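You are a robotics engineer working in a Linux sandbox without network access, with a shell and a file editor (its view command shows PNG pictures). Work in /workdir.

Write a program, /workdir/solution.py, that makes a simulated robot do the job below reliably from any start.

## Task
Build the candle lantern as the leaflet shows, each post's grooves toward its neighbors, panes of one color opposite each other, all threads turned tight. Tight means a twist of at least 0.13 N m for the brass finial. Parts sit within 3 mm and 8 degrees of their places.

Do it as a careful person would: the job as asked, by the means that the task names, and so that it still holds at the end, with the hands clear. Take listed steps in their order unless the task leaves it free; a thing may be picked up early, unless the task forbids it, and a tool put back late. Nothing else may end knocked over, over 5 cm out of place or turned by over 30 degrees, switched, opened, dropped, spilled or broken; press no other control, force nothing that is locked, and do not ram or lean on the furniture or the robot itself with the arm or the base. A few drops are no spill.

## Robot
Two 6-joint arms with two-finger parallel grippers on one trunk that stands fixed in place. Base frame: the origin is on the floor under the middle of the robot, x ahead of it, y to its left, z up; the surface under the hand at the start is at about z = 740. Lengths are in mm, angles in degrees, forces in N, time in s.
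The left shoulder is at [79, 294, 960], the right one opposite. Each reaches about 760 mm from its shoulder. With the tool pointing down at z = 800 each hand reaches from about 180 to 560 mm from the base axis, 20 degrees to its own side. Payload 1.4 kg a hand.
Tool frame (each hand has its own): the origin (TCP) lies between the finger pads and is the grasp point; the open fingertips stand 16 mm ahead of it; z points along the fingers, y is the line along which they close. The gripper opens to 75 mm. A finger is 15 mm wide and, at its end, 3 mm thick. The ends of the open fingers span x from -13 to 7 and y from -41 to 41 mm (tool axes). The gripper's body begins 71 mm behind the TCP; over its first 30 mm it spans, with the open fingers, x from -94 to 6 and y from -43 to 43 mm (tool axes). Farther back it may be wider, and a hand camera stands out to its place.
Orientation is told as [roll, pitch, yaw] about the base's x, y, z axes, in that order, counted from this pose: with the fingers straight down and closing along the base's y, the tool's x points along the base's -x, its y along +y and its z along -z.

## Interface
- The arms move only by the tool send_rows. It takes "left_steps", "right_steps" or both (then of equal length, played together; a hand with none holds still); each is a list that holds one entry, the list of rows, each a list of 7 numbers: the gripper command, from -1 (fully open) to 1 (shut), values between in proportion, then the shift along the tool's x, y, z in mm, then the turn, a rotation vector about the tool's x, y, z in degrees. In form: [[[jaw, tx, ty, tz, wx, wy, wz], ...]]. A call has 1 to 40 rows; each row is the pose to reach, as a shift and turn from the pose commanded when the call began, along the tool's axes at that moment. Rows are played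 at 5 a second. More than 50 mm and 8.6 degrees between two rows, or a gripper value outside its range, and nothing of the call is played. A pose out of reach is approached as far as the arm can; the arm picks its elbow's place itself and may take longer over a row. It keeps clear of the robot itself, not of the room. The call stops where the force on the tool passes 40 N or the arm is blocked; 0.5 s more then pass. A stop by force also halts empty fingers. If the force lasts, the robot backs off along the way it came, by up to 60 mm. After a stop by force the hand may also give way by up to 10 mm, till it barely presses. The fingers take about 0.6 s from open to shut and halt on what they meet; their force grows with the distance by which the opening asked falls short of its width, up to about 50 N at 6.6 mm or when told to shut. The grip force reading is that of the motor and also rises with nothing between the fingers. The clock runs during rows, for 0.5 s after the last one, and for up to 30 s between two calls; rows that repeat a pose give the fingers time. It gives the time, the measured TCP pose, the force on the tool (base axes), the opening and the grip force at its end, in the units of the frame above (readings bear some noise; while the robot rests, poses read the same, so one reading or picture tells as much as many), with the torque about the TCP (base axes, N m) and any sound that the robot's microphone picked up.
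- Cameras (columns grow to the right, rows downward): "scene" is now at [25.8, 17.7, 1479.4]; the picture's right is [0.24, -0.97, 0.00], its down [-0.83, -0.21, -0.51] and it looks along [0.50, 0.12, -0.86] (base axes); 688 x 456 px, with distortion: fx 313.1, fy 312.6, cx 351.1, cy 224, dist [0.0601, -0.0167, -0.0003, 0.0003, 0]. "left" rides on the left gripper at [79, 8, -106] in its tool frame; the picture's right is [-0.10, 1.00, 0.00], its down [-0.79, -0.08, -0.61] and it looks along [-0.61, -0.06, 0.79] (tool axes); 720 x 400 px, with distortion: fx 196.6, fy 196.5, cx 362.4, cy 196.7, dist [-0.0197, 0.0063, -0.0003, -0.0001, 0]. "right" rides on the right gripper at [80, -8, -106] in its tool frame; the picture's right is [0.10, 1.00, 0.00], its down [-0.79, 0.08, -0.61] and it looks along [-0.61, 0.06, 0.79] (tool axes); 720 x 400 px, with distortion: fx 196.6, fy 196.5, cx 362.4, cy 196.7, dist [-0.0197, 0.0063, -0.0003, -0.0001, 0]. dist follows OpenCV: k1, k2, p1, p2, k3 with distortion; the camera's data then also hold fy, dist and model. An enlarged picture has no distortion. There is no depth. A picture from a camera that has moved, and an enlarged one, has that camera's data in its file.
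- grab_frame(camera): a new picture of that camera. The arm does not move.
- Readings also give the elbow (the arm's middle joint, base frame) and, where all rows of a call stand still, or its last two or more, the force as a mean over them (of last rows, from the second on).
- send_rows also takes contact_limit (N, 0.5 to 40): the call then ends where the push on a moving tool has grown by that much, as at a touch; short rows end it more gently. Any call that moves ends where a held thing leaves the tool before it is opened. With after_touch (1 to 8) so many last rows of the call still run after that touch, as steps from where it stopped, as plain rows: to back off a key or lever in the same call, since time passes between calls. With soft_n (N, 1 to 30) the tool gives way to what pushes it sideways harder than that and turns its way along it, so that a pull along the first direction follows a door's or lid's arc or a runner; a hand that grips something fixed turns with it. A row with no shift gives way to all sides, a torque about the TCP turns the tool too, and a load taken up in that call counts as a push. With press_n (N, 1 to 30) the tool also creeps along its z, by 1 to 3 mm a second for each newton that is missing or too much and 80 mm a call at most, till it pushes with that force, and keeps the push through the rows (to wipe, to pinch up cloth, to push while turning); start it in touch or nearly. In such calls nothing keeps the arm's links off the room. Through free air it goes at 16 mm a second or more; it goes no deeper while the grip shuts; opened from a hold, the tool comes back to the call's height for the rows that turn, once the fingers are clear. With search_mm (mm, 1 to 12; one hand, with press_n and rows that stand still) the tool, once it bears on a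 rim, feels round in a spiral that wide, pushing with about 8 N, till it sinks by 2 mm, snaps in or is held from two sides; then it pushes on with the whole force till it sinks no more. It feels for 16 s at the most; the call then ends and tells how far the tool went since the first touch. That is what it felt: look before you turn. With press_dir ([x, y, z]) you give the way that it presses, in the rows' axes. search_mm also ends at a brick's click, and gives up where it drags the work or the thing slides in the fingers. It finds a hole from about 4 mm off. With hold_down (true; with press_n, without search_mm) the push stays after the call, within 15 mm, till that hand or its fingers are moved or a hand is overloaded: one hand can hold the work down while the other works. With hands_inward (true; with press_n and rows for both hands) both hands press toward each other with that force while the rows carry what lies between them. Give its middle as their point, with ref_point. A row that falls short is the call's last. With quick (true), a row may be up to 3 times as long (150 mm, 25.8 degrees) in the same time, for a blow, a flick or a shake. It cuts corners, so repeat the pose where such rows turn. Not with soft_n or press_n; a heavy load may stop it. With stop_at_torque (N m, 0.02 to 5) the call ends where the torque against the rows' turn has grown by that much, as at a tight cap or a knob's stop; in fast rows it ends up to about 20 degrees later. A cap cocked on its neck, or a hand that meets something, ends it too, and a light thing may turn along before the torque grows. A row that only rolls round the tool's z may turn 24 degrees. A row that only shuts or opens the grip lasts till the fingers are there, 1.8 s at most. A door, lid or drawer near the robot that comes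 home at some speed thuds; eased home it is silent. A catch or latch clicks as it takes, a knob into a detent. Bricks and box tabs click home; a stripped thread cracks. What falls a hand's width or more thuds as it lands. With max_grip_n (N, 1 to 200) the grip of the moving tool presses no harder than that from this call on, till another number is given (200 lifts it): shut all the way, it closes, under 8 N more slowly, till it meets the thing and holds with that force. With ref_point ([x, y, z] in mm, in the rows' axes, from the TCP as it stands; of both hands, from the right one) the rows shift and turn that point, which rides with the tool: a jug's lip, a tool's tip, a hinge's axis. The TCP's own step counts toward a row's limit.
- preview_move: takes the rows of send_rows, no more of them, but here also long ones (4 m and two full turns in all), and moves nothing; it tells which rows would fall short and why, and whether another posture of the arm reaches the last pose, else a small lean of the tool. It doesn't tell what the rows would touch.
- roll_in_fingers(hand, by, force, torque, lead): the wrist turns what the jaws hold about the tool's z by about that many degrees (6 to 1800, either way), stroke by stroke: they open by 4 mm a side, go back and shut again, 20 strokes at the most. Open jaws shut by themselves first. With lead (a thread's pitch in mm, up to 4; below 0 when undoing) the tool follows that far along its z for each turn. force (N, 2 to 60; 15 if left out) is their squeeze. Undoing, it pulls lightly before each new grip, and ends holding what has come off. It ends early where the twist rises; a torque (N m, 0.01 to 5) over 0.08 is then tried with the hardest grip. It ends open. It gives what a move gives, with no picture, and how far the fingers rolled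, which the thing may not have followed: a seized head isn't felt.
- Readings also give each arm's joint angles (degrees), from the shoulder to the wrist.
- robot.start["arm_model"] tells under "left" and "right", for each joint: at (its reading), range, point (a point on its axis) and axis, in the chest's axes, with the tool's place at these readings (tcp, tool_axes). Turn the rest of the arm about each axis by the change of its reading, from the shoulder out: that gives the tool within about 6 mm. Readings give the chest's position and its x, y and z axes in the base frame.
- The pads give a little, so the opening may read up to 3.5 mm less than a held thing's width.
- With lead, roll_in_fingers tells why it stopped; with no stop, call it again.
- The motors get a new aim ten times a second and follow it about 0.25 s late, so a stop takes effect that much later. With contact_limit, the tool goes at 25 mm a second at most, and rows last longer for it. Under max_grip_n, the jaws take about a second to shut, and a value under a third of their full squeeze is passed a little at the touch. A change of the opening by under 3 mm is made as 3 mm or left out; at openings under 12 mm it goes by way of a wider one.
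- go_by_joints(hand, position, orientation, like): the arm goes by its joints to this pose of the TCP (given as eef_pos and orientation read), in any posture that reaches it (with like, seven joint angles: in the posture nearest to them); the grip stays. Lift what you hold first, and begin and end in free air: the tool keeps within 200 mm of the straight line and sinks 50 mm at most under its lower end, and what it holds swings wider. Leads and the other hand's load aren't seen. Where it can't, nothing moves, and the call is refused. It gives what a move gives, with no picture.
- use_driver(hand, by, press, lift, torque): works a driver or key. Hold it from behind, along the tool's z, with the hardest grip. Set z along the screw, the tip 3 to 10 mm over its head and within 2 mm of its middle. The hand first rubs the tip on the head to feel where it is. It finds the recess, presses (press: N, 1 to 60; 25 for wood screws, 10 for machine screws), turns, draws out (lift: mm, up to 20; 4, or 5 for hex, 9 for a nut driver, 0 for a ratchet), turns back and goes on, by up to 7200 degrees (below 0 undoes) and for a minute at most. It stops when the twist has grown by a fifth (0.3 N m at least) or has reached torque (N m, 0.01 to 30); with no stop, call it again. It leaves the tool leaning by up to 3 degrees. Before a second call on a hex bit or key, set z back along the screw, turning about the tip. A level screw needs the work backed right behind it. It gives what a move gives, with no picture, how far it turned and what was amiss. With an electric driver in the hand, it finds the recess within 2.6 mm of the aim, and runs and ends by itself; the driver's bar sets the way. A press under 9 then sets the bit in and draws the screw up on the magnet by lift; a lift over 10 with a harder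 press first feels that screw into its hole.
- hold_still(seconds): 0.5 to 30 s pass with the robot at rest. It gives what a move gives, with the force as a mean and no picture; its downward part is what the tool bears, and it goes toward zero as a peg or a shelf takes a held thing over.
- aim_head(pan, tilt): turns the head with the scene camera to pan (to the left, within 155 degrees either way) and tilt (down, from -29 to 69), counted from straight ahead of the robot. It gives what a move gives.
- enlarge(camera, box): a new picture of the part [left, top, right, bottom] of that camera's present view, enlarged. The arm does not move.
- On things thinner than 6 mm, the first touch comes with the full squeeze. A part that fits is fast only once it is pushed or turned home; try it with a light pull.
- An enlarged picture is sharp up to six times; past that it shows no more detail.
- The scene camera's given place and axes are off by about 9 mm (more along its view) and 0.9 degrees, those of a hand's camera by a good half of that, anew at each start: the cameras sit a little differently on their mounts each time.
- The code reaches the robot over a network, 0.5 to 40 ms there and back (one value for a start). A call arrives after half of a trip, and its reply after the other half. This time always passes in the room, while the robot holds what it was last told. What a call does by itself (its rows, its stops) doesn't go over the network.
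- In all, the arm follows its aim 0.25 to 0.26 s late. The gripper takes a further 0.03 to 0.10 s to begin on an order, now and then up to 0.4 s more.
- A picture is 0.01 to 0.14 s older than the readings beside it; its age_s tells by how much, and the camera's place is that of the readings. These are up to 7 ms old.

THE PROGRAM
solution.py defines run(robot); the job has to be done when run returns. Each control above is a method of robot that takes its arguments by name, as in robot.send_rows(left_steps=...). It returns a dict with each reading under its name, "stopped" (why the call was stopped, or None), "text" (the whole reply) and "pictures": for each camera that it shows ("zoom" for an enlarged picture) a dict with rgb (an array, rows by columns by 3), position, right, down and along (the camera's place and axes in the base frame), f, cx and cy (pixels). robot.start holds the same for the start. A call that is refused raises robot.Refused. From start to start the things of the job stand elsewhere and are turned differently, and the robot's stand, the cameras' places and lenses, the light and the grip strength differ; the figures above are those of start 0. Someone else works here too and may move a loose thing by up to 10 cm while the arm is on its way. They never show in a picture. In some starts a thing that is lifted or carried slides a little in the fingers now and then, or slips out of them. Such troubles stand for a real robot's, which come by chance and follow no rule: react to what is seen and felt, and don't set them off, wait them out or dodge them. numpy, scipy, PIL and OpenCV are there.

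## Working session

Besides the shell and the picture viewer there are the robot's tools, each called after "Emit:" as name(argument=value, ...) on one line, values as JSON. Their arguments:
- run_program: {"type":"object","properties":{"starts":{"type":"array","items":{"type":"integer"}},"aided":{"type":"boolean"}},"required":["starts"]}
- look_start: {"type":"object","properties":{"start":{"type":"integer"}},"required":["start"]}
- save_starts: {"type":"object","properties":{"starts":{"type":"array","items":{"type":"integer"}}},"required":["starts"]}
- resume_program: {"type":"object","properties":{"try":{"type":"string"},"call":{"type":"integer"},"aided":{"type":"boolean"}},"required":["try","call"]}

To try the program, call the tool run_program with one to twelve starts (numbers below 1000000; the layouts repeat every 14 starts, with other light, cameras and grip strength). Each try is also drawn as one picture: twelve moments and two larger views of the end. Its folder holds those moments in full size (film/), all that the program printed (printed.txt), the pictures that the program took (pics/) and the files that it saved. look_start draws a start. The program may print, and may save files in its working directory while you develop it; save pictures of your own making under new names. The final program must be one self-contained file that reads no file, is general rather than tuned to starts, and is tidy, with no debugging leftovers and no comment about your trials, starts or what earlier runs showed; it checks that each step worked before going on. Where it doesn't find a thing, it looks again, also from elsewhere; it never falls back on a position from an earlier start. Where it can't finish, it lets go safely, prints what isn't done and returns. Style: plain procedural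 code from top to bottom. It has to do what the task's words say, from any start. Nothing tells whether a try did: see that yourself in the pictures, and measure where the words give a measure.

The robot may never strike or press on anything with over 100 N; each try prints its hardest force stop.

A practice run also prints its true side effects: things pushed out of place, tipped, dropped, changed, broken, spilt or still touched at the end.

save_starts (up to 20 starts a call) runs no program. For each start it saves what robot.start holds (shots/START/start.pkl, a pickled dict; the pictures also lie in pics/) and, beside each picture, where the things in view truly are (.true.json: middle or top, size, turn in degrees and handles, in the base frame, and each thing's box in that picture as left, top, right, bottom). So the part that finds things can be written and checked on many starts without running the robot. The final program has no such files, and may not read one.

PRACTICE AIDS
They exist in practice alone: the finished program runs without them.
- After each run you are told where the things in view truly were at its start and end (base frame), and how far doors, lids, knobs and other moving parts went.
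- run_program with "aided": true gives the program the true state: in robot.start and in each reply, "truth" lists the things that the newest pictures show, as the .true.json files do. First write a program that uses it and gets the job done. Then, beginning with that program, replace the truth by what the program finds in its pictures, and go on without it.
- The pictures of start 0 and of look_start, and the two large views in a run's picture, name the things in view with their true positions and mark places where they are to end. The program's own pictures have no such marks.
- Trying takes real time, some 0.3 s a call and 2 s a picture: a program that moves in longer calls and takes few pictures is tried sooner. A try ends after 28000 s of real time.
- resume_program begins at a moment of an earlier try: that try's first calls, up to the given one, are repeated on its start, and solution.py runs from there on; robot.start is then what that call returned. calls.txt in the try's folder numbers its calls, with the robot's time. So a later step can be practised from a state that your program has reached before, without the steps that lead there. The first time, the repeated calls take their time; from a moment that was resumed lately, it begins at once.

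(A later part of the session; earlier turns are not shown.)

```bash
cd /workdir/src; cat p9_job.py p8_act.py
```

```text
# ---------------------------------------------------------------- the job

SITE_MIDDLE = np.array([335., 0, TABLE])
TWINS = {'post': QUARTERS[:1], 'frame': QUARTERS, 'pink pane': QUARTERS[::2], 'teal pane': QUARTERS[::2],
         'cup': ANY_TURN, 'candle': ANY_TURN, 'finial': ANY_TURN}


def need(body):
    if not found(body):
        raise Trouble('the %s is not in sight' % body.name)
    return body


def move_best(bodies, goal):
    """Carries the one of these bodies to the goal for which that is easiest. Gives whether there was a way."""
    plans = [(choose(need(body), goal), body) for body in bodies]
    plans = [(plan, body) for plan, body in plans if plan]
    if plans:
        plan, body = min(plans, key=lambda pair: pair[0].cost)
        carry(body, goal, plan)
    return bool(plans)


def footprint(body, T):
    outline = line_points(rim(body.shape.box[:4, :2], 0), 12)[0]
    return apply(T, np.vstack([outline, outline * .5]))


def free_places(body):
    """Some free places on the table within easy reach, clear of the lantern's site, and their costs."""
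    radius = body.shape.radius
    places = WORK_AREA[(room_on_table(WORK_AREA) > radius + 25) & (np.abs(distance_to_arms(WORK_AREA) - 370) < 130)]
    places = places[(np.abs(places - world.site)[:, :2].max(1) > 115 + radius) & (np.abs(places[:, 1]) < 470) & (places[:, 0] > 230)]
    room = floor_points([body]).query(places[:, :2])[0] - radius
    costs = length(places - spot(body)) / 300 + np.maximum(70 - room, 0) / 20 + (np.abs(places[:, 1]) < 130) * (places[:, 0] > world.site[0])
    costs[room < 12] = np.inf
    best = []
    while len(best) < 10 and np.isfinite(costs).any():
        best.append((*places[costs.argmin()], costs.min()))
        costs[length(places - best[-1][:3]) < 40] = np.inf
    best = np.reshape(best, (-1, 4))
    return best[:, :3], best[:, 3]


def set_aside(body):
    """Stands a body on a free part of the table, or a pane in the rack. Gives whether there was a way.

    A fallen part may be let go at a lean from which it rights itself, or else be laid on its side for another grip.
    """
    if body.kind in PANES:
        rack = need(world.bodies['rack'])
        return move_best([body], targets(rack, vacant(SLOT_SEATS, family(rack)[1:])[:, None] @ QUARTERS[::2], RACK_TOP - RACK_FLOOR))
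    places, costs = free_places(body)
    leans = RIGHTING[body.kind].leans if body.fallen else ()
    ways = (LEFT, -LEFT) if body.kind in ROUND else (LEFT, -LEFT, AHEAD, -AHEAD)
    attitudes = np.array([np.eye(3)] + [about(way, lean) for lean in leans for way in ways])
    turns = about(UP, yaw_of(where(body)) + ALL_ROUND[::2])[:, None] @ attitudes
    poses = pose(places[:, None, None], turns) @ pose(-body.shape.middle)
    poses = raised(poses, TABLE - (poses[..., 2, :3] @ np.vstack(body.shape.solids).T).min(-1) - poses[..., 2, 3])
    outward = unit((places - [min(map(shoulder, SIDE), key=lambda s: length(s - p)) for p in places]) * (1, 1, 0))
    awkward = np.maximum((poses[..., :3, 2] * outward[:, None, None]).sum(-1), 0)
    return len(places) and move_best([body], targets(None, poses, costs=costs[:, None, None] + lean_of(poses) / 15 + 2 * awkward * (lean_of(poses) > 60)))


def insist(done, text, *bodies):
    if not done:
        raise Trouble('there is no way to ' + text % tuple(b.name for b in bodies), *bodies[:1])


def choose_site():
    """A place for the base that both arms reach well and where few things have to make room."""
    base = world.bodies['base']
    sites = SITE_MIDDLE + np.stack(np.meshgrid(np.arange(-35, 90, 10), np.arange(-80, 81, 10), 0), -1).reshape(-1, 3)
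    costs = (length(sites - SITE_MIDDLE) / 70) ** 2 + 100. * (room_on_table(footprint(base, pose(sites))).min(-1) < 12)
    for body in things():
        if body.parent is None and found(body) and body is not base:
            gap = site_gap(body, sites)
            if body.kind in ROUND + ('frame',):
                costs += 1.5 * (gap < 30)
            else:
                costs += 100. * (gap < 15) + (np.maximum(110 - gap, 0) / 50) ** 2
    return sites[costs.argmin()]


def site_gap(body, sites):
    return np.abs(footprint(body, where(body)) - sites[..., None, :])[..., :2].max(-1).min(-1) - 70


def stand_base():
    """Brings the base to where both arms reach it, square to the robot."""
    base = need(world.bodies['base'])
    if length(spot(base) - world.site) < 25 and abs(wrap(yaw_of(where(base)), 90)) < 7:
        return False
    for body in things(*ROUND, 'frame'):
        if found(body) and body.parent is None and site_gap(body, world.site) < 25:
            insist(set_aside(body), 'set the %s aside', body)
            return True
    insist(move_best([base], targets(None, pose(world.site) @ QUARTERS)), 'move the %s', base)
    return True


def in_lantern(*kinds):
    return [b for b in things(*kinds) if b.parent is world.bodies['base']]


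def seated(body, seat):
    miss = miss_of(body, world.bodies['base'], seat @ TWINS[body.kind][np.abs(wrap(yaw_of(inverse(seat @ TWINS[body.kind]) @ body.local))).argmin()])
    sunk = 8 * (body.kind == 'finial')
    return length(miss[:2]) < 2.6 and -2.2 - sunk < miss[2] < 2.2 and length(miss[3:5]) < 5 and abs(miss[5]) < 6


def vacant(seats, parts):
    return np.array([seat for seat in seats if all(length(b.local[:2, 3] - seat[:2, 3]) > 30 for b in parts)]).reshape(-1, 4, 4)


def fit_parts(kind, seats=None):
    """Sets the next part of this kind into one of the seats."""
    base, seats = need(world.bodies['base']), SEATS[kind] if seats is None else seats
    right = [b for b in in_lantern(kind) if any(seated(b, seat) for seat in seats)]
    if len(right) == len(things(kind)):
        return False
    loose = [need(b) for b in things(kind) if not any(b is r for r in right)]
    loose = [b for b in loose if b.parent is base or b.fallen] or loose
    if not move_best(loose, targets(base, vacant(seats, right)[:, None] @ TWINS[kind], ENTRY[kind])):
        bring_nearer(loose[0])
    return True


def bring_nearer(body):
    if body.parent is world.bodies['rack']:
        drag_rack()
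    elif body.kind in PANES:
        if not set_aside(body):
            raise_pane(body)
    else:
        insist(set_aside(body), 'reach the %s', body)


def fit_posts():
    """Puts the next post on a rod, or turns one that is on its rod until its grooves face its neighbours."""
    base, posts = need(world.bodies['base']), in_lantern('post')
    for post in posts:
        seat = SEATS['post'][length(SEATS['post'][:, :2, 3] - post.local[:2, 3]).argmin()]
        if not seated(post, seat):
            turns = np.array([0.] if abs(wrap(yaw_of(seat) - yaw_of(post.local))) < 135 else [0., 90, -90])
            insist(move_best([post], targets(base, seat @ upright(yaw=turns), 8, 2. * (turns != 0), True)), 'turn the %s', post)
            return True
    loose = [need(b) for b in things('post') if b.parent is not base]
    if loose and not move_best(loose, targets(base, vacant(SEATS['post'], posts)[:, None] @ QUARTERS, ENTRY['post'], (0, 3, 4, 3))):
        bring_nearer(loose[0])
    return bool(loose)


def fit_panes(kind):
    """Panes of one colour go opposite each other."""
    sides = SEATS[kind]
    for pane in in_lantern(*PANES)[:1]:
        side = length(sides[:, :2, 3] - pane.local[:2, 3]).argmin()
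        sides = sides[(side + (pane.kind != kind)) % 2::2]
    return fit_parts(kind, sides)


def rack_goal(ends, costs):
    """Those of the poses to which the rack can be dragged straight without touching anything."""
    rack = world.bodies['rack']
    ways = where(rack) @ from_six(to_six(inverse(where(rack)) @ ends)[:, None] * np.linspace(.2, 1, 5)[:, None])
    points = footprint(rack, ways)
    gaps = floor_points([rack]).query(points[..., :2], distance_upper_bound=50)[0].min(-1)
    free = (gaps > np.linspace(4, 14, 5)).all(-1) & (room_on_table(points).min((1, 2)) > 5)
    best = np.argsort(np.where(free, costs, np.inf))[:min(free.sum(), 40)]
    return targets(None, ends[best], 0, costs[best], True)


def drag_rack():
    """Drags the rack just so far that its panes are within reach."""
    rack = world.bodies['rack']
    if world.rack_home is None:
        world.rack_home = where(rack)
    moves = world.random.uniform(-1, 1, (3000, 3)) * (300, 300, 65) * world.random.uniform(.15, 1, (3000, 1))
    ends = upright(spot(rack) + moves * (1, 1, 0), yaw_of(where(rack)) + moves[:, 2])
    costs, tilts = length(moves * (1, 1, 2)) / 100, np.array([0, 15, 30, 40, 50])
    grasps = pinches([(0, 0, PANE_HEIGHT - 12)], (0, 180), tilts, 0)
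    for pane in family(rack)[1:]:
        picks = ends[:, None] @ pane.local @ grasps
        picks = np.stack([picks, raised(picks, 45)], -3)
        costs += np.min([(strain(hand, picks) + np.repeat(tilts, 2) / 100).min(-1) for hand in SIDE], 0) / 2
    insist(move_best([rack], rack_goal(ends[np.isfinite(costs)], costs[np.isfinite(costs)])), 'draw the %s nearer', rack)


def return_rack():
    if world.rack_home is None:
        return False
    rack = need(world.bodies['rack'])
    miss = miss_of(rack, None, world.rack_home)
    if length(miss[:2]) < 32 and abs(miss[5]) < 16:
        return False
    moves = world.random.uniform(-1, 1, (200, 3)) * (16, 16, 9)
    ends = world.rack_home @ upright(moves * (1, 1, 0), moves[:, 2])
    insist(move_best([rack], rack_goal(ends, length(moves) / 30)), 'push the %s back', rack)
    return True


def tighten_finials():
    loose = [finial for finial in in_lantern('finial') if not finial.tight]
    if loose:
        screw_down(loose[0])
    return bool(loose)


def prepare():
    first_survey()
    world.rack_home = None
    for hand in SIDE:
        calibrate(hand)
    resurvey()
    world.site = choose_site()


STEPS = [('stand the base within reach', stand_base),
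         ('set the cup into the recess', fit_parts, 'cup'),
         ('stand the candle in the cup', fit_parts, 'candle'),
         ('slide the posts onto the rods', fit_posts),
         ('slide in the pink panes', fit_panes, 'pink pane'),
         ('slide in the teal panes', fit_panes, 'teal pane'),
         ('put the rack back', return_rack),
         ('lay on the top frame', fit_parts, 'frame'),
         ('put on the finials', fit_parts, 'finial'),
         ('turn the finials tight', tighten_finials)]


def finish_carrying():
    """Brings a load that is still in a hand to its goal. One that keeps giving trouble is set down and inspected."""
    for hand, arm in world.arms.items():
        load = load_of(hand)
        if load:
            arm.tries += 1
            if arm.tries > 2 or not move_best([load], arm.goal):
                load.fallen = load.kind in RESTING
                insist(set_aside(load), 'set the %s down', load)
            return True
    return False


def tidy_up():
    """Stands a fallen part up again. Panes are picked up when their turn comes."""
    return any(set_aside(body) for body in standing() if body.fallen and body.kind not in PANES)


def persist(step, *arguments):
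    """Repeats a step until it has nothing left to do. A step gives True when it has acted."""
    troubles, suspects = 0, []
    for _ in range(50):
        try:
            if suspects:
                regroup(suspects.pop())
            if not (finish_carrying() or tidy_up() or step(*arguments)):
                return
        except Trouble as trouble:
            troubles, suspects = troubles + 1, [trouble.suspect]
            if troubles > 11:
                raise
            print('Trying again:', trouble)
    raise Trouble('the step does not come to an end')


def clear_hands():
    """Puts down what the hands still hold and swings them aside."""
    for hand in SIDE:
        for action in (back_out, put_down, park):
            try:
                action(hand)
            except Trouble as trouble:
                print('The %s hand:' % hand, trouble)


def put_down(hand):
    if load_of(hand):
        set_aside(load_of(hand))


def run(robot):
    begin(robot)
    undone = [text for text, *_ in STEPS]
    try:
        prepare()
        for _, step, *arguments in STEPS:
            persist(step, *arguments)
            undone.pop(0)
    except Trouble as trouble:
        print('Giving up: %s. Not done: %s.' % (trouble, '; '.join(undone)))
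    clear_hands()
# ---------------------------------------------------------------- taking and placing

# How far a load may have slid in the fingers: across them, toward a finger and downward, and its turns about these ways.
SLIDE = np.array([1, .6, 3, 1, 2, 1])


def leeway(body, unsure):
    """How far a body may lie from where the model has it."""
    turn = 1e-3 if body.kind in ROUND else 1.5
    if lies_flat(body):
        return np.array([3, 1e-3, 3, 1e-3, 2, 1e-3])
    if body.fallen:
        return np.repeat((1.5, 2), 3)
    if body.parent is None:
        return on_table(3, turn)
    if body.parent.kind == 'rack':
        return np.array([1, .3, 1e-3, 1.5, .1, .2])
    return on_table(1, 2 * turn, 3, 1) if unsure else on_table(.3, turn, .3, .2)


def look(hand, subject):
    """Fits the hands, the load and a thing on the table to new pictures of all cameras that face them."""
    arm, load = world.arms[hand], load_of(hand)
    settle(hand)
    check_hold(hand)
    held, root = family(arm.body)[1:], subject and lineage(subject)[-1]
    fixed = family(root) if root else []
    points = corners_of(held + fixed)
    hands = [h for h in SIDE if h == hand or in_view(h, hand_pose(h), skin_points(held + fixed)).mean() > .08]
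    pictures = [snap(h, points, 16) for h in hands] + [snap('scene', points, 6)]
    freedom = {**{h + ' hand': np.repeat((1, .25), 3) for h in hands}, **{b.name: leeway(b, b is subject) for b in fixed}}
    if load:
        T = where(load)
        put(arm.grip, upright(hand_pose(hand)[:3, 3], bearing(hand_pose(hand)[:3, 1]) - 90))
        put(load, T)
        freedom[arm.grip.name] = SLIDE
    before = {name: world.bodies[name].local for name in freedom}
    for doubt in (1, 2.5, 4):
        if root and doubt > 1:
            search(pictures, fixed, root, leeway(root, True) * doubt, 5, 400)
            if subject is not root:
                search(pictures, [subject], subject, leeway(subject, True) * doubt / 2, 4, 300)
        if load:
            fit(pictures, fixed, freedom, (6, 4))
            search(pictures, held, arm.grip, SLIDE * doubt * (.5, .6, .9, .6, .8, .6), 5, 400)
        result = fit(pictures, fixed + held, freedom, (6, 4, 3, 2, 1.5, 1.2))
        missing = [b for b in (load, root, subject) if b and (result.share[b.name] < .5 if result.count[b.name] >= 12 else b is not root or b is subject)]
        if not missing:
            for h in hands:
                errors = world.arms[h].errors
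                errors.root = hand_pose(h) @ inverse(before[h + ' hand']) @ errors.root
            return pictures
        for name, local in before.items():
            world.bodies[name].local = local
    raise Trouble('the %s is not where it was' % missing[0].name, missing[0])


def check_hold(hand):
    """Notices a load that has left the fingers."""
    load = load_of(hand)
    if load and world.arms[hand].opening < HANDLING[load.kind].width - 4.2:
        lose(load)
        raise Trouble('the %s slipped out of the fingers' % load.name)


def feel_way(hand, T, step, limit):
    """Moves the tool straight to T, or until something is in the way. Gives the distance that is left."""
    left = length(hand_pose(hand)[:3, 3] - T[:3, 3])
    while glide(hand, T, step, contact_limit=limit):
        check_hold(hand)
        before, left = left, length(hand_pose(hand)[:3, 3] - T[:3, 3])
        if before - left < 3 or left < 5:
            return left
    return 0.


def slide_to(hand, T, step=15.):
    stopped = glide(hand, T, step)
    check_hold(hand)
    if stopped:
        raise Trouble('the %s arm was stopped: %s' % (hand, stopped))


def reach_down(hand, body, T, hover):
    """Lowers the open fingers from this height over the grasp T to either side of a body."""
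    slide_to(hand, withdrawn(T, hover - 5))
    if feel_way(hand, withdrawn(T, 5), 5, 6) > 3 or feel_way(hand, T, 1.5, 4) > 3.5:
        raise Trouble('something is in the way of the fingers at the %s' % body.name, body)


def pinch(hand, body, force):
    set_jaws(hand, 0, 1, max_grip_n=force)
    rest()
    if not -4.2 < world.arms[hand].opening - HANDLING[body.kind].width < 2.5:
        raise Trouble('the fingers did not get the %s' % body.name, body)


def take(body, plan):
    """Grips a body. Gives the height to which it has to be lifted."""
    hand, how, body.local = plan.hand, HANDLING[body.kind], body.local @ plan.twin
    hover = hover_height(body, where(body) @ plan.grasp, host_of(body))
    park(OTHER[hand])
    set_jaws(hand, how.opening)
    travel(hand, joints_for(hand, withdrawn(where(body) @ plan.grasp, hover)))
    pictures = look(hand, body)
    if body.kind == 'post' and not body.fallen and face_grooves(pictures, body):
        raise Trouble('the %s faces another way' % body.name)
    reach_down(hand, body, where(body) @ plan.grasp, hover)
    pinch(hand, body, how.force)
    attach(body, world.arms[hand].grip)
    return max(lift_height(body), hover)


def release(hand, parent):
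    body = load_of(hand)
    set_jaws(hand, HANDLING[body.kind].opening, 2)
    attach(body, parent)
    body.fallen = body.fallen and parent is None
    if parent is None and not body.fallen:
        body.local = upright((*spot(body)[:2], TABLE), yaw_of(where(body)))


def miss_of(body, parent, target):
    """How far a body lies from its target: shift and turn in the target's frame."""
    miss = inverse(in_room(parent, target)) @ where(body)
    return to_six(miss @ upright(yaw=-yaw_of(miss)) if body.kind in ROUND else miss)


def over(hand, goal, target, height):
    """The pose of the hand in which its load is this high over its target."""
    return raised(in_room(goal.parent, target), height) @ grasp_of(hand)


def line_up(hand, goal, target):
    """Brings the load to just above its place, until the pictures show it in line."""
    body = load_of(hand)
    for _ in range(4):
        slide_to(hand, over(hand, goal, target, max(miss_of(body, goal.parent, target)[2] - 1, goal.entry + 5)), 5)
        feel_way(hand, over(hand, goal, target, goal.entry + 5), 4, 4)
        look(hand, goal.parent)
        if length(miss_of(body, goal.parent, target)[:2]) < 1:
            break


def lead_in(hand, goal, target, hover):
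    """With the other hand watching, lines the load up with its place and feels it in."""
    body, path = load_of(hand), over(hand, goal, target, np.linspace(0, hover, 4))
    mouth = apply(raised(in_room(goal.parent, target), goal.entry - 20), prism(body.shape.box[:4, :2] * .5, 0, 50))
    watch(OTHER[hand], mouth, path[0, :3, 1], joints_for(hand, path))
    look(hand, goal.parent)
    if hover > goal.entry + 40:
        slide_to(hand, over(hand, goal, target, hover - 4), 5)
        feel_way(hand, over(hand, goal, target, goal.entry + 14), 8, 6)
        look(hand, goal.parent)
    for attempt in range(8):
        line_up(hand, goal, target)
        aside = pose(np.append(world.random.normal(0, .25 * min(attempt, 4), 2), 0))
        feel_way(hand, aside @ over(hand, goal, target, goal.entry + 2.5), 3, 3)
        feel_way(hand, aside @ over(hand, goal, target, max(goal.entry - 8, -1)), 1.5, 3)
        look(hand, goal.parent)
        miss = miss_of(body, goal.parent, target)
        if miss[2] < goal.entry - 2.2 and length(miss[:2]) < 3:
            return
        slide_to(hand, raised(aim_of(hand), 6), 5)
    raise Trouble('the %s does not go in' % body.name)


def seat(hand, goal, target):
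    """Lowers the load until it stands. Where it sticks on the way, it is eased and set straight."""
    body = load_of(hand)
    for _ in range(4):
        height = miss_of(body, goal.parent, target)[2]
        if height < 12 or feel_way(hand, over(hand, goal, target, 10), 5, 8) < 5 or goal.parent is None:
            feel_way(hand, over(hand, goal, target, -2.5), 1.5, 4)
            return
        slide_to(hand, raised(aim_of(hand), 3), 3)
        look(hand, goal.parent)
        slide_to(hand, over(hand, goal, target, miss_of(body, goal.parent, target)[2]), 3)
    raise Trouble('the %s sticks' % body.name)


def shift_directly(hand, goal, target):
    """Lifts the load a little, if at all, and moves it straight to its place."""
    start, grasp = where(load_of(hand)), grasp_of(hand)
    end = in_room(goal.parent, target)
    way = np.concatenate([between(start, raised(start, goal.entry), 3), raised(between(start, end, 8, 5), goal.entry)])
    stopped = play(hand, joints_for(hand, way @ grasp))
    check_hold(hand)
    if stopped:
        raise Trouble('the %s arm was stopped: %s' % (hand, stopped))
    if goal.entry:
        look(hand, goal.parent)
        seat(hand, goal, target)


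def carry(body, goal, plan):
    """Takes a body, unless it is in a hand already, brings it to its target and looks at the result."""
    hand, target, arm, height = plan.hand, plan.target, world.arms[plan.hand], 0
    arm.goal = goal
    if not holder_of(body):
        arm.tries, height = 0, take(body, plan)
    if goal.direct:
        shift_directly(hand, goal, target)
    else:
        slide_to(hand, raised(aim_of(hand), height), 6)
        hover = approach_height(body, in_room(goal.parent, target), grasp_of(hand), goal.parent)
        travel(hand, joints_for(hand, over(hand, goal, target, hover)))
        if goal.entry:
            lead_in(hand, goal, target, hover)
        seat(hand, goal, target)
    release(hand, goal.parent)
    slide_to(hand, withdrawn(aim_of(hand), hover_height(body, hand_pose(hand), goal.parent)), 10)
    if not body.fallen:
        look(hand, body)
        return
    lose(body)
    if not inspect(body, body.last):
        raise Trouble('the %s is not where it was set down' % body.name)


def way_out(hand):
    """Joint angles that lift the hand straight up until it and its load are free, and whether the arm reaches so far."""
    load, heights = load_of(hand), np.arange(1, 220, 6.)
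    least = max(lift_height(load) if load else 0, TABLE + 150 - hand_pose(hand)[2, 3])
    joints = joints_for(hand, raised(hand_pose(hand), heights))
    joints = joints[:np.append(slack(hand, joints) < -4, True).argmax()]
    if len(joints) == 0:
        return joints, True
    gaps = clearance(hand, joints, loaded_bulk(hand), surroundings(hand), 14)
    merits = np.minimum(gaps, 14) + np.minimum(heights[:len(joints)], least) / 10
    return joints[:merits.argmax() + 1], gaps[merits.argmax()] > 3


def back_out(hand):
    """Frees the hand. A load that it cannot lift clear is left where it is; that one is given back."""
    arm, load = world.arms[hand], load_of(hand)
    joints, free = way_out(hand)
    left = load if load and (arm.goal.direct or not free) else None
    if left:
        release(hand, arm.goal.parent)
        joints, _ = way_out(hand)
    elif not load and arm.jaw > .99:
        set_jaws(hand, min(arm.opening + 16, 75), 2)
    if len(joints) > 1:
        play(hand, joints, contact_limit=15)
    return left


def regroup(suspect):
    """After trouble: frees and lifts the hands and looks over the table again."""
    for hand in SIDE:
        try:
            check_hold(hand)
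        except Trouble as trouble:
            print(trouble)
        suspect = back_out(hand) or suspect
    resurvey(suspect)
```

```bash
cd /workdir/src; cat p7_plan.py p6z_hunt.py
```

```text
# ---------------------------------------------------------------- planning a grip

def pinches(points, yaws, tilts, low):
    """Poses of the tool in a body's frame that pinch it at these points, with the fingertips no lower than low."""
    grasps = []
    for point in points:
        for tilt in tilts:
            slant = np.radians(abs(tilt))
            depth = np.clip(16 - (point[2] - low - 5.5 * np.sin(slant)) / np.cos(slant), 3, 14)
            grasps.append(tool(point, np.asarray(yaws, float), tilt) @ pose((0, 0, -depth)))
    return np.concatenate(grasps)


def four_ways(grasps):
    return np.concatenate([upright(yaw=yaw) @ grasps for yaw in range(0, 360, 90)])


def handling(grasps, width, opening, force, tilt):
    return Record(grasps=grasps, width=width, opening=opening, force=force, tilt=tilt)


ALL_ROUND = np.arange(0, 360, 15.)
HANDLING = {
    'base': handling(four_ways(pinches([(ROD_PITCH, ROD_PITCH, 118)], (135, -45), range(-20, 50, 10), 0)), 4.5, 30, 200, 15),
    'rack': handling(pinches([(x, y, 21) for x in (-46, 0, 46) for y in SLOTS], (0, 180), (*range(-10, 55, 10), 55), 11), 24, 38, 200, 30),
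    'cup': handling(pinches([(0, 0, 13)], ALL_ROUND, range(0, 55, 5), 6.5), 49.6, 64, 20, 20),
    'candle': handling(pinches([(0, 0, 54)], ALL_ROUND, range(0, 65, 10), 0), 40, 56, 20, 20),
    'post': handling(pinches([(0, 0, POST_HEIGHT - 13)], (0, 90, 180, 270), range(-15, 70, 5), 0), 20, 34, 35, 20),
    'frame': handling(four_ways(pinches([(x, 54, 7) for x in (-15, 0, 15)], (0, 180), range(-10, 55, 10), 2), ), 32, 48, 45, 10),
    'finial': handling(pinches([(0, 0, 7.5)], ALL_ROUND, range(0, 55, 5), 2), 21.4, 38, 20, 15),
}
for kind in PANES:
    HANDLING[kind] = handling(pinches([(x, 0, PANE_HEIGHT - 12) for x in (-18, 0, 18)], (0, 180), range(-30, 65, 5), 0), 5, 24, 35, 15)


def grips_all_round(points, yaws, tilts):
    """Poses of the tool in a body's frame that pinch it at these points, with the ends of the fingers or deeper."""
    return np.concatenate([tool(point, yaw, np.asarray(tilts, float)) @ pose((0, 0, -depth))
                           for point in points for yaw in yaws for depth in (8, 12)])


def righting(grasps, twins, leans):
    """How a fallen part may be gripped, which turns of it look alike, and at which leans it may be set down."""
    return Record(grasps=grasps, twins=np.array(twins), leans=np.array(leans, float))


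ANY_TURN = upright(yaw=ALL_ROUND)
RIGHTING = {
    'cup': righting(grips_all_round([(0, 0, 8), (0, 0, 11)], [0], range(-180, 180, 5)), ANY_TURN, (20, 40, 90)),
    'candle': righting(grips_all_round([(0, 0, z) for z in (20, 34, 52)], [0], range(-180, 180, 10)), ANY_TURN, (12, 90)),
    'finial': righting(grips_all_round([(0, 0, 6), (0, 0, 8.5)], [0], range(-180, 180, 5)), ANY_TURN, (15, 30, 90)),
    'post': righting(grips_all_round([(0, 0, z) for z in (70, 90, 110)], range(0, 360, 90), range(-100, 101, 10)), [pose(), FLIPS['post']], (90,)),
    'frame': righting(grips_all_round([(x, 54, 5) for x in (-20, 0, 20)], (0, 180), range(-60, 61, 10)), [*QUARTERS, *QUARTERS @ FLIPS['frame']], (20,)),
}
for kind in PANES:
    RIGHTING[kind] = righting(pinches([(x, 0, PANE_HEIGHT - 12) for x in (-32, -16, 0, 16, 32)], (0, 180), range(-60, 71, 10), 0),
                              [pose(), FLIPS[kind]], ())
ENTRY = {'cup': BASE_TOP - RECESS_FLOOR, 'candle': 18 - CUP_FLOOR, 'post': ROD_TOP - POCKET_FLOOR, 'finial': 4.5,
         'frame': ROD_TOP - POCKET_FLOOR - POST_HEIGHT, **dict.fromkeys(PANES, PANE_HEIGHT)}


def targets(parent, poses, entry=0., costs=0., direct=False):
    """Poses in a parent, one of which a body is to take.

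    It has to be lowered the last entry mm. Direct: it is not carried there, but lifted by entry and moved straight.
    """
    poses = np.asarray(poses)
    return Record(parent=parent, poses=poses.reshape(-1, 4, 4), entry=entry, costs=(np.zeros(poses.shape[:-2]) + costs).ravel(), direct=direct)


def in_room(parent, local):
    return local if parent is None else where(parent) @ local


def holder_of(body):
    return next((hand for hand in SIDE if load_of(hand) is body), None)


def grasp_of(hand):
    return inverse(where(load_of(hand))) @ hand_pose(hand)


def host_of(body):
    """What a body sits in, or the base if it has fallen on that."""
    base = world.bodies['base']
    on_base = body.fallen and np.abs(middle_of(body.kind, inverse(where(base)) @ where(body))[:2]).max() < 70
    return base if on_base else body.parent


def top_of(parent):
    return corners_of(family(lineage(parent)[-1]))[:, 2].max() if parent else TABLE


def hover_height(body, T, parent):
    """How far over the grasp T the open hand is clear of a body and of what it stands in."""
    own = 20 if body.fallen else body.shape.box[:, 2].max() - HANDLING[body.kind].grasps[:, 2, 3].min()
    return np.maximum(top_of(parent) - T[..., 2, 3], own) + 30


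def approach_height(body, T, grasp, parent):
    """How far over its place T a carried body, and the open hand after it, are clear of all that belongs to the parent."""
    return np.maximum(top_of(parent) - T[..., 2, 3] + 14, hover_height(body, T @ grasp, parent))


def lift_height(body):
    """How far a body has to rise until it is free."""
    own, others = skin_points([body]), skin_points(standing_but(family(body)))
    near = others[cKDTree(own[:, :2]).query(others[:, :2], distance_upper_bound=9)[0] < 9]
    return max(near[:, 2].max(initial=0) - own[:, 2].min() + 12, 36)


def withdrawn(T, distance):
    """The tool moved back from T as nearly upward as the fingers allow, which is square to the line on which they close."""
    return pose(np.asarray(distance, float)[..., None] * unit(UP - T[..., 2, 1:2] * T[..., :3, 1])) @ T


def column(T, height):
    """Poses on the tool's way from T back by this distance."""
    return withdrawn(T[..., None, :, :], np.asarray(height, float)[..., None] * np.array([0, .1, .25, .45, .7, 1]))


def strain(hand, paths):
    """A cost for paths that come near the arm's limits, infinite beyond them."""
    least = slack(hand, joints_for(hand, paths)).min(-1)
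    return np.where(least > 4, (np.maximum(24 - least, 0) / 12) ** 2, np.inf)


def over_table(mover, T):
    return (T[..., 2, :3] @ mover.corners.T).min(-1) + T[..., 2, 3] > TABLE + 1


def choose(body, goal):
    """The best hand, grasp and target for a body; None if there is no way."""
    held, how, start = holder_of(body), HANDLING[body.kind], where(body)
    ends, best = in_room(goal.parent, goal.poses), None
    twins, grasps = pose()[None], grasp_of(held)[None] if held else how.grasps
    if body.fallen and not held:
        twins, grasps = RIGHTING[body.kind].twins, RIGHTING[body.kind].grasps
    picks, lift = start @ twins[:, None] @ grasps, 0 if goal.direct else lift_height(body)
    hovers = hover_height(body, picks, None if held else host_of(body))

    def drop_paths(grasp, ends):
        if not goal.direct:
            return column(ends @ grasp, approach_height(body, ends, grasp, goal.parent))
        ways = start @ from_six(to_six(inverse(start) @ ends)[:, None] * np.linspace(0, 1, 7)[:, None])
        return np.concatenate([column(ends @ grasp, hover_height(body, ends @ grasp, goal.parent)), raised(ways, goal.entry) @ grasp], 1)

    for hand in [held] if held else SIDE:
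        mover, known = hand_bulk(hand, how.opening), {}
        before, after = surroundings(hand, [], []), surroundings(hand, family(body), [])

        def tightness(path, around):
            key = (path[[0, -1]].round(2) + 0.).tobytes()
            if key not in known:
                gap = clearance(hand, joints_for(hand, path), mover, around, 12).min()
                known[key] = (12 - gap) ** 2 / 40 if gap > 1 else np.inf
            return known[key]

        pick_costs = np.abs(180 - lean_of(picks) - how.tilt) / 40
        if not held:
            free = over_table(mover, picks)
            paths = np.concatenate([column(picks[free], hovers[free]), raised(picks[free], np.maximum(hovers[free], lift))[:, None]], 1)
            pick_costs[free] += strain(hand, paths)
            pick_costs[~free] = np.inf
        drop_costs = np.full((len(grasps), len(ends)), np.inf)
        for g in np.flatnonzero(np.isfinite(pick_costs).any(0)):
            free = over_table(mover, ends @ grasps[g])
            if free.any():
                drop_costs[g, free] = strain(hand, drop_paths(grasps[g], ends[free])) + goal.costs[free]
        least = pick_costs + drop_costs.min(1, initial=np.inf)
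        for t, g in zip(*np.unravel_index(np.argsort(least, axis=None), least.shape)):
            if least[t, g] >= (best.cost if best else np.inf) or len(known) > 1500:
                break
            pick_cost = pick_costs[t, g] + (0 if held else tightness(column(picks[t, g], hovers[t, g]), before))
            for k in np.argsort(drop_costs[g])[:60 if held else 16]:
                limit = best.cost if best else np.inf
                if pick_cost + drop_costs[g, k] >= limit:
                    break
                cost = pick_cost + drop_costs[g, k] + tightness(drop_paths(grasps[g], ends[[k]])[0], after)
                if cost < limit:
                    best = Record(hand=hand, twin=twins[t], grasp=grasps[g], target=goal.poses[k], cost=cost)
    return best


# ---------------------------------------------------------------- finding things again, also parts that have fallen

# By how much a part may lean when it rests on something level.
RESTING = {'cup': (0, 90, 180), 'candle': (0, 90, 180), 'frame': (0,), 'post': (0, 90, 90, 90), 'finial': (0, 90, 118),
           **dict.fromkeys(PANES, (90,))}
SIGHTS = all_round(160)
PLAIN_EDGE = .3
FLAT = pose((0, -PANE_HEIGHT / 2, 2.5), about(AHEAD, -90))


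@lru_cache
def aspects(kind):
    """Points inside a shape and on it, and for each direction in SIGHTS its visible edges and how large it looks."""
    form, views = SHAPES[kind], []
    faces, corners = stack_faces(form.faces), np.vstack(form.solids)
    for sight in SIGHTS:
        eye = form.middle + 400 * sight
        points, ways = outline(form, eye, 1 + form.radius // 30)
        weights = unhidden(faces @ pose(eye), points - eye) * length(np.cross(ways, sight))
        picks = np.searchsorted(weights.cumsum(), weights.sum() * (np.arange(70) + .5) / 70)
        views.append((points[picks], ways[picks], weights.sum(), ConvexHull(corners @ np.linalg.svd([sight])[2][1:].T).volume))
    points, ways, extent, area = map(np.array, zip(*views))
    inner = world.random.uniform(form.box.min(0), form.box.max(0), (1000, 3))
    inner = inner[((faces[..., :3] @ inner.T + faces[..., 3:]).max(1) < -.8).any(0)]
    return Record(points=points, ways=ways, extent=extent / extent.mean(), area=area / area.mean(), inner=inner[:50],
                  outer=np.vstack([thin(corners, 32), thin(form.skin, 50)]))


def clues(picture, colour):
    """What a picture shows that the known things do not explain: patches of a colour, and edges, coarse and fine."""
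    faces, colours = solids_in(picture)
    cells = picture.size * 170 // picture.size[0]
    pixels = (np.stack(np.meshgrid(*map(np.arange, cells)), -1).reshape(-1, 2) + .5) * picture.size / cells
    seen = table_depth(picture, pixels)
    shares = piecewise(lambda part: entering(faces, part), seen, 1500)
    bare = np.where(room_on_table(apply(where(picture.camera), seen)) > 0, 'table', 'grey')
    behind = np.where(shares.min(1) < 1, colours[shares.argmin(1)], bare)

    def spread_out(values):
        return cv2.resize(values.reshape(cells[::-1]).astype(np.float32), picture.size, interpolation=cv2.INTER_NEAREST)

    paint = colour_map(picture, colour) - sum(spread_out(behind == c) * colour_map(picture, c) for c in COLOURS if c in behind)
    paint *= 1 - cv2.dilate(spread_out((behind == 'grey') | (behind == colour)), np.ones((5, 5)))
    known = np.zeros((8, *picture.size[::-1]), np.uint8)
    for body in standing():
        points, normals = edges_in(picture, body, faces, 2)
        x, y = project(picture, points).astype(int).T
        for turn in (-1, 0, 1):
            known[(np.round(bearing(normals) / 22.5).astype(int) + turn) % 8, y, x] = 255
    edges = {}
    for blur in (10, 3):
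        near = np.array([cv2.dilate(layer, np.ones((blur + 5,) * 2)) > 0 for layer in known]) | (spread_out(behind == 'grey') > 0)
        edges[blur] = np.where(near, np.minimum(edge_map(picture, blur), int(255 * PLAIN_EDGE)), edge_map(picture, blur))
    picture.maps.clear()
    return Record(picture=picture, back=inverse(where(picture.camera)), paint=paint, edges=edges,
                  depth=spread_out(seen[:, 2] * np.minimum(shares.min(1), 1)))


def evidence(clue, kind, T, blur):
    """How much a picture speaks for a part in each of these poses; what is hidden counts neither for nor against."""
    picture, look, C = clue.picture, aspects(kind), clue.back @ T
    view = ((inverse(C)[:, :3, 3] - SHAPES[kind].middle) @ SIGHTS.T).argmax(1)

    def shows(seen):
        return inside(picture, seen, 0) & (seen[..., 2] < lookup(picture, clue.depth, seen) + 6)

    inner, seen = apply(C, look.inner), apply(C, look.points[view])
    layer = sector(picture, seen, apply(C, look.points[view] + look.ways[view]))
    edge = (lookup(picture, clue.edges[blur], seen, layer) / 255 - PLAIN_EDGE) * shows(seen)
    paint = lookup(picture, clue.paint, inner) * shows(inner)
    return paint.mean(-1) * look.area[view] + 1.5 * edge.mean(-1) * look.extent[view]


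def relief():
    """For each square mm of the table, the height of what stands there."""
    heights = np.full((1400, 1000), TABLE, np.float32)
    for solid in sorted((apply(where(b), s) for b in standing() for s in b.shape.solids), key=lambda s: s[:, 2].max()):
        cv2.fillConvexPoly(heights, cv2.convexHull((solid[:, :2] + (0, 700)).astype(np.int32)), solid[:, 2].max())
    return cv2.erode(heights, np.ones((5, 5)))


def gap_under(kind, T, heights):
    """How far a part in these poses could sink; below zero it lies too deep."""
    points = apply(T, aspects(kind).outer)
    x, y = np.moveaxis(np.clip(points[..., :2] + (0, 700), 0, (999, 1399)).astype(int), -1, 0)
    return (points[..., 2] - heights[y, x]).min(-1)


def berths(kind):
    """Where a part of this kind can sit in something: pairs of that thing and the pose in it."""
    places = [('base', SEATS[kind])] + [('holder', PEG_SEATS)] * (kind == 'post') + [('rack', SLOT_SEATS)] * (kind in PANES)
    return [(world.bodies[name], seat) for name, seats in places for seat in seats if found(world.bodies[name])]


def about_middle(kind, axes):
    return pose(SHAPES[kind].middle, axes) @ pose(-SHAPES[kind].middle)


def middle_of(kind, T):
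    return apply(T, [SHAPES[kind].middle])[..., 0, :]


def random_poses(kind, places):
    """Poses of a part with its middle at these places: half of them as on something level, half of them leaning."""
    count, random = len(places), world.random
    spin = about(UP, random.choice((0, 90, 180, 270), count) * (kind == 'post'))
    axes = about(UP, random.uniform(0, 360, count)) @ about(AHEAD, random.choice(RESTING[kind], count)) @ spin
    lean = about(AHEAD, random.choice((0, 0, 25, 90), count) * random.uniform(0, 1, count))
    return pose(places, about(UP, random.uniform(0, 360, count)) @ lean @ axes) @ pose(-SHAPES[kind].middle)


def likeliest(pictures, body, places, seeds, count):
    """The poses of a lost part that explain the pictures best, and their scores: random guesses, bred for some rounds."""
    kind, heights, found_clues = body.kind, relief(), [clues(picture, body.shape.colour) for picture in pictures]
    seeds = np.array([where(parent) @ seat @ turn for parent, seat in berths(kind) for turn in QUARTERS] + list(seeds))
    near = max(body.shape.radius / 4, 12)

    def lowered(T):
        return piecewise(lambda part: raised(part, -gap_under(kind, part, heights)), T, 2000)

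    def score(T, blur):
        seated = cKDTree(middle_of(kind, seeds)).query(middle_of(kind, T))[0] < 5
        unlikely = np.minimum(np.abs(gap_under(kind, T, heights)) / (20 if len(pictures) == 1 else 80), .15 if len(pictures) > 1 else 1)
        return np.mean([evidence(clue, kind, T, blur) for clue in found_clues], 0) - unlikely * ~seated

    def fittest(T, scores, groups, each):
        """The best few of each of the best groups of like poses."""
        marks, chosen = np.hstack([middle_of(kind, T), T[:, :3, 2] * near]), []
        left = np.argsort(-scores)
        while len(left) and len(chosen) < groups:
            like = length(marks[left] - marks[left[0]]) < near
            chosen.append(left[like][:each])
            left = left[~like]
        return np.concatenate(chosen)

    T = np.concatenate([seeds, lowered(random_poses(kind, places[room_on_table(places) > -10]))])
    for step, groups, blur in ((1, 120, 10), (.7, 60, 10), (.5, 30, 10), (.35, 20, 10), (.25, 12, 3), (.15, 10, 3), (.1, 8, 3), (.06, 8, 3)):
        T = T[fittest(T, piecewise(lambda part: score(part, blur), T, 2000), groups, 3)]
        parents = T[world.random.integers(len(T), size=3000)]
        sixes = world.random.normal(0, step, (3000, 6)) * np.repeat((7, 14), 3) * (world.random.uniform(size=(3000, 6)) < .6)
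        middles = middle_of(kind, parents)
        children = pose(middles) @ from_six(sixes) @ pose(-middles) @ parents
        T = np.concatenate([T, children[:1500], lowered(children[1500:])])
    scores = piecewise(lambda part: score(part, 3), T, 2000)
    best = fittest(T, scores, count, 1)
    return Record(poses=T[best], scores=scores[best], score=lambda pose_: score(pose_[None], 3)[0])


def wick_shows(pictures, T):
    """How clearly the pictures show a wick on a candle in the pose T."""
    total = 0
    for picture in pictures:
        seen = apply(inverse(where(picture.camera)) @ T, np.arange(70., 76)[:, None] * UP)
        if inside(picture, seen, 9).all() and unhidden(blockers(picture), seen).all():
            across = np.arange(-4, 4.1, .25)[:, None, None] * unit(np.cross(seen[-1] - seen[0], seen[0]))
            light = np.log(lookup(picture, picture.smooth, seen + across).mean((1, 2)) + 8)
            left, right = light[:-14] - light[7:-7], light[14:] - light[7:-7]
            total += np.sqrt(np.maximum(left * right, 0).max()) - .05
    return total


def place_pose(places):
    return upright(places * (1, 1, 0) + TABLE * UP, places[..., 2])


def place_of(T):
    """The place of a pane that lies in the pose T: x, y and the yaw of its width."""
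    return np.append(middle_of(PANES[0], T)[:2], bearing(T[:3, 2]) - 90)


def lies_flat(body):
    return body.kind in PANES and abs(where(body)[2, 1]) > .9993 and middle_of(body.kind, where(body))[2] < TABLE + 5.5


def settle_in(body):
    """Notes how a part that was found lies: in a seat, upright on the table, or fallen."""
    if body.kind not in ROUND and lean_of(body.local) > 90:
        body.local = body.local @ FLIPS[body.kind]
    for parent, seat in berths(body.kind):
        miss = inverse(where(parent) @ seat) @ body.local
        if lean_of(miss) < 6 and length(miss[:2, 3]) < 4 and abs(miss[2, 3]) < 8:
            attach(body, parent)
            return
    body.fallen = lean_of(body.local) > 7 or abs(body.local[2, 3] - TABLE) > 4 or body.kind in PANES
    if not body.fallen:
        body.local = upright((*middle_of(body.kind, body.local)[:2], TABLE), yaw_of(body.local))
    elif lies_flat(body):
        body.local = place_pose(place_of(body.local)) @ FLAT
    elif body.kind in ROUND:
        body.local = body.local @ upright(yaw=bearing(body.local[2, :2]))


FLIPS = {kind: about_middle(kind, about(unit(AHEAD + LEFT * (kind == 'post')), 180)) for kind in RESTING}


def free_hands():
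    return [hand for hand, arm in world.arms.items() if arm.calibrated and not load_of(hand)]


def inspect(body, T):
    """Looks from three sides at a place where a lost part may lie, about in the pose T. Gives whether it is there."""
    middle, body.local = middle_of(body.kind, T), T
    points = apply(T, aspects(body.kind).inner[:12])
    for hand in sorted(free_hands(), key=lambda h: length(middle - shoulder(h))):
        watch(hand, points, unit(np.array([.2, -SIDE[hand], -1])), ignore=[body])
    body.local = NOWHERE
    hands = [hand for hand in free_hands() if in_view(hand, hand_pose(hand), points).mean() > .5]
    pictures = [snap(camera, middle + all_round(14) * (body.shape.radius + 30), 0) for camera in hands + ['scene']]
    return recognise(pictures, body, T)


def recognise(pictures, body, T):
    """Fits a lost part to close pictures of the place round the pose T. Gives whether it is there."""
    places = middle_of(body.kind, T) + world.random.normal(0, 8 + body.shape.radius / 6, (25000, 3))
    guesses, fits = likeliest(pictures, body, places, [T], 4), []
    alike = QUARTERS if body.kind == 'post' else [pose(), FLIPS[body.kind]] if body.kind in ROUND else [pose()]
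    for guess in guesses.poses[guesses.scores > guesses.scores[0] - .25]:
        for turn in alike:
            body.local = guess @ turn
            result = fit(pictures, [body], {body.name: np.repeat((3, 4), 3)}, (4, 3, 2, 1.5))
            fits.append(Record(pose=body.local, share=result.overall, score=guesses.score(body.local)))
    best = max(fits, key=lambda f: f.score + f.share)
    body.local = best.pose
    if body.kind == 'candle':
        body.local = max(best.pose, best.pose @ FLIPS['candle'], key=lambda T: wick_shows(pictures, T))
    if best.score > .3 and best.share > .35:
        settle_in(body)
    else:
        body.local = NOWHERE
    return found(body)


def find_lost(picture, lost):
    """Looks for lost things all over a picture, and inspects the places where parts may lie."""
    leads = []
    for body in [b for b in lost if not found(b)]:
        if body.kind not in RESTING:
            find(picture, body)
            continue
        places = world.random.uniform(WORK_AREA.min(0), WORK_AREA.max(0), (150000, 3))
        if body.last is not None:
            places[:60000] = middle_of(body.kind, body.last) + world.random.normal(0, 80, (60000, 3))
        places[:, 2] = TABLE
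        places = places[inside(picture, apply(inverse(where(picture.camera)), places), -40) & (distance_to_arms(places) < 780)]
        guesses = likeliest([picture], body, places[:90000], [], 8)
        leads += [(score, body, T) for score, T in zip(guesses.scores, guesses.poses) if score > .3]
    tried = []
    for _, body, T in sorted(leads, key=lambda lead: -lead[0]):
        place = middle_of(body.kind, T)
        before = [p for kind, p in tried if kind == body.kind]
        if not found(body) and len(before) < 4 and all(length(place - p) > 30 for p in before):
            tried.append((body.kind, place))
            inspect(body, T)


def seek_from_above(lost):
    """Looks for things with the hand cameras, first where the scene camera cannot see."""
    points = WORK_AREA[(distance_to_arms(WORK_AREA) < 720) & (room_on_table(WORK_AREA) > 10)] + 12 * UP
    points = points[floor_points().query(points[:, :2])[0] > 12]
    hidden = ~in_sight(spot(world.bodies['scene']), points, surroundings('left', postures=[]))
    points = np.vstack([thin(points[hidden], 110), thin(points, 90)])
    weights = np.where(np.arange(len(points)) < min(hidden.sum(), 110), 1, .15)
    for body in [b for b in lost if b.last is not None]:
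        weights *= 1 + 4 * (length(points[:, :2] - body.last[:2, 3]) < 130)
    for _ in range(8 if free_hands() else 0):
        if all(map(found, lost)):
            break
        park_both()
        views = {hand: best_view(hand, points, weights) for hand in free_hands()}
        hand = max(views, key=lambda h: views[h][1] @ weights)
        joints, shown = views[hand]
        weights[shown] *= .05
        if shown.any() and try_travel(hand, joints, 35):
            settle(hand)
            find_lost(mosaic(hand, np.vstack([points[shown] + offset for offset in prism(rectangle(30, 30), -12, 60)])), lost)


def resurvey(suspect=None):
    """With both arms aside, checks that the things are where the model has them, and seeks those that are not."""
    park_both()
    rest()
    for root in [b for b in standing() if b.parent is None]:
        shown = in_sight(spot(world.bodies['scene']), thin(skin_points([root]), 60), surroundings('left', family(root)))
        if root.fallen or ((root.kind not in ROUND or shown.mean() > .5) and not confirm('scene', root)):
            lose(root)
    if suspect and suspect.kind in RESTING and any(suspect is b for b in standing()):
        lose(suspect)
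    lost = [b for b in things() if b.parent is None and not found(b)]
    lost.sort(key=lambda b: b.kind in RESTING)
    if lost:
        find_lost(overview(), lost)
    for body in lost:
        if not found(body) and body.kind in RESTING and body.last is not None:
            inspect(body, raised(body.last, -max(gap_under(body.kind, body.last, relief()), 0)))
    if not all(map(found, lost)):
        seek_from_above(lost)
    park_both()
```

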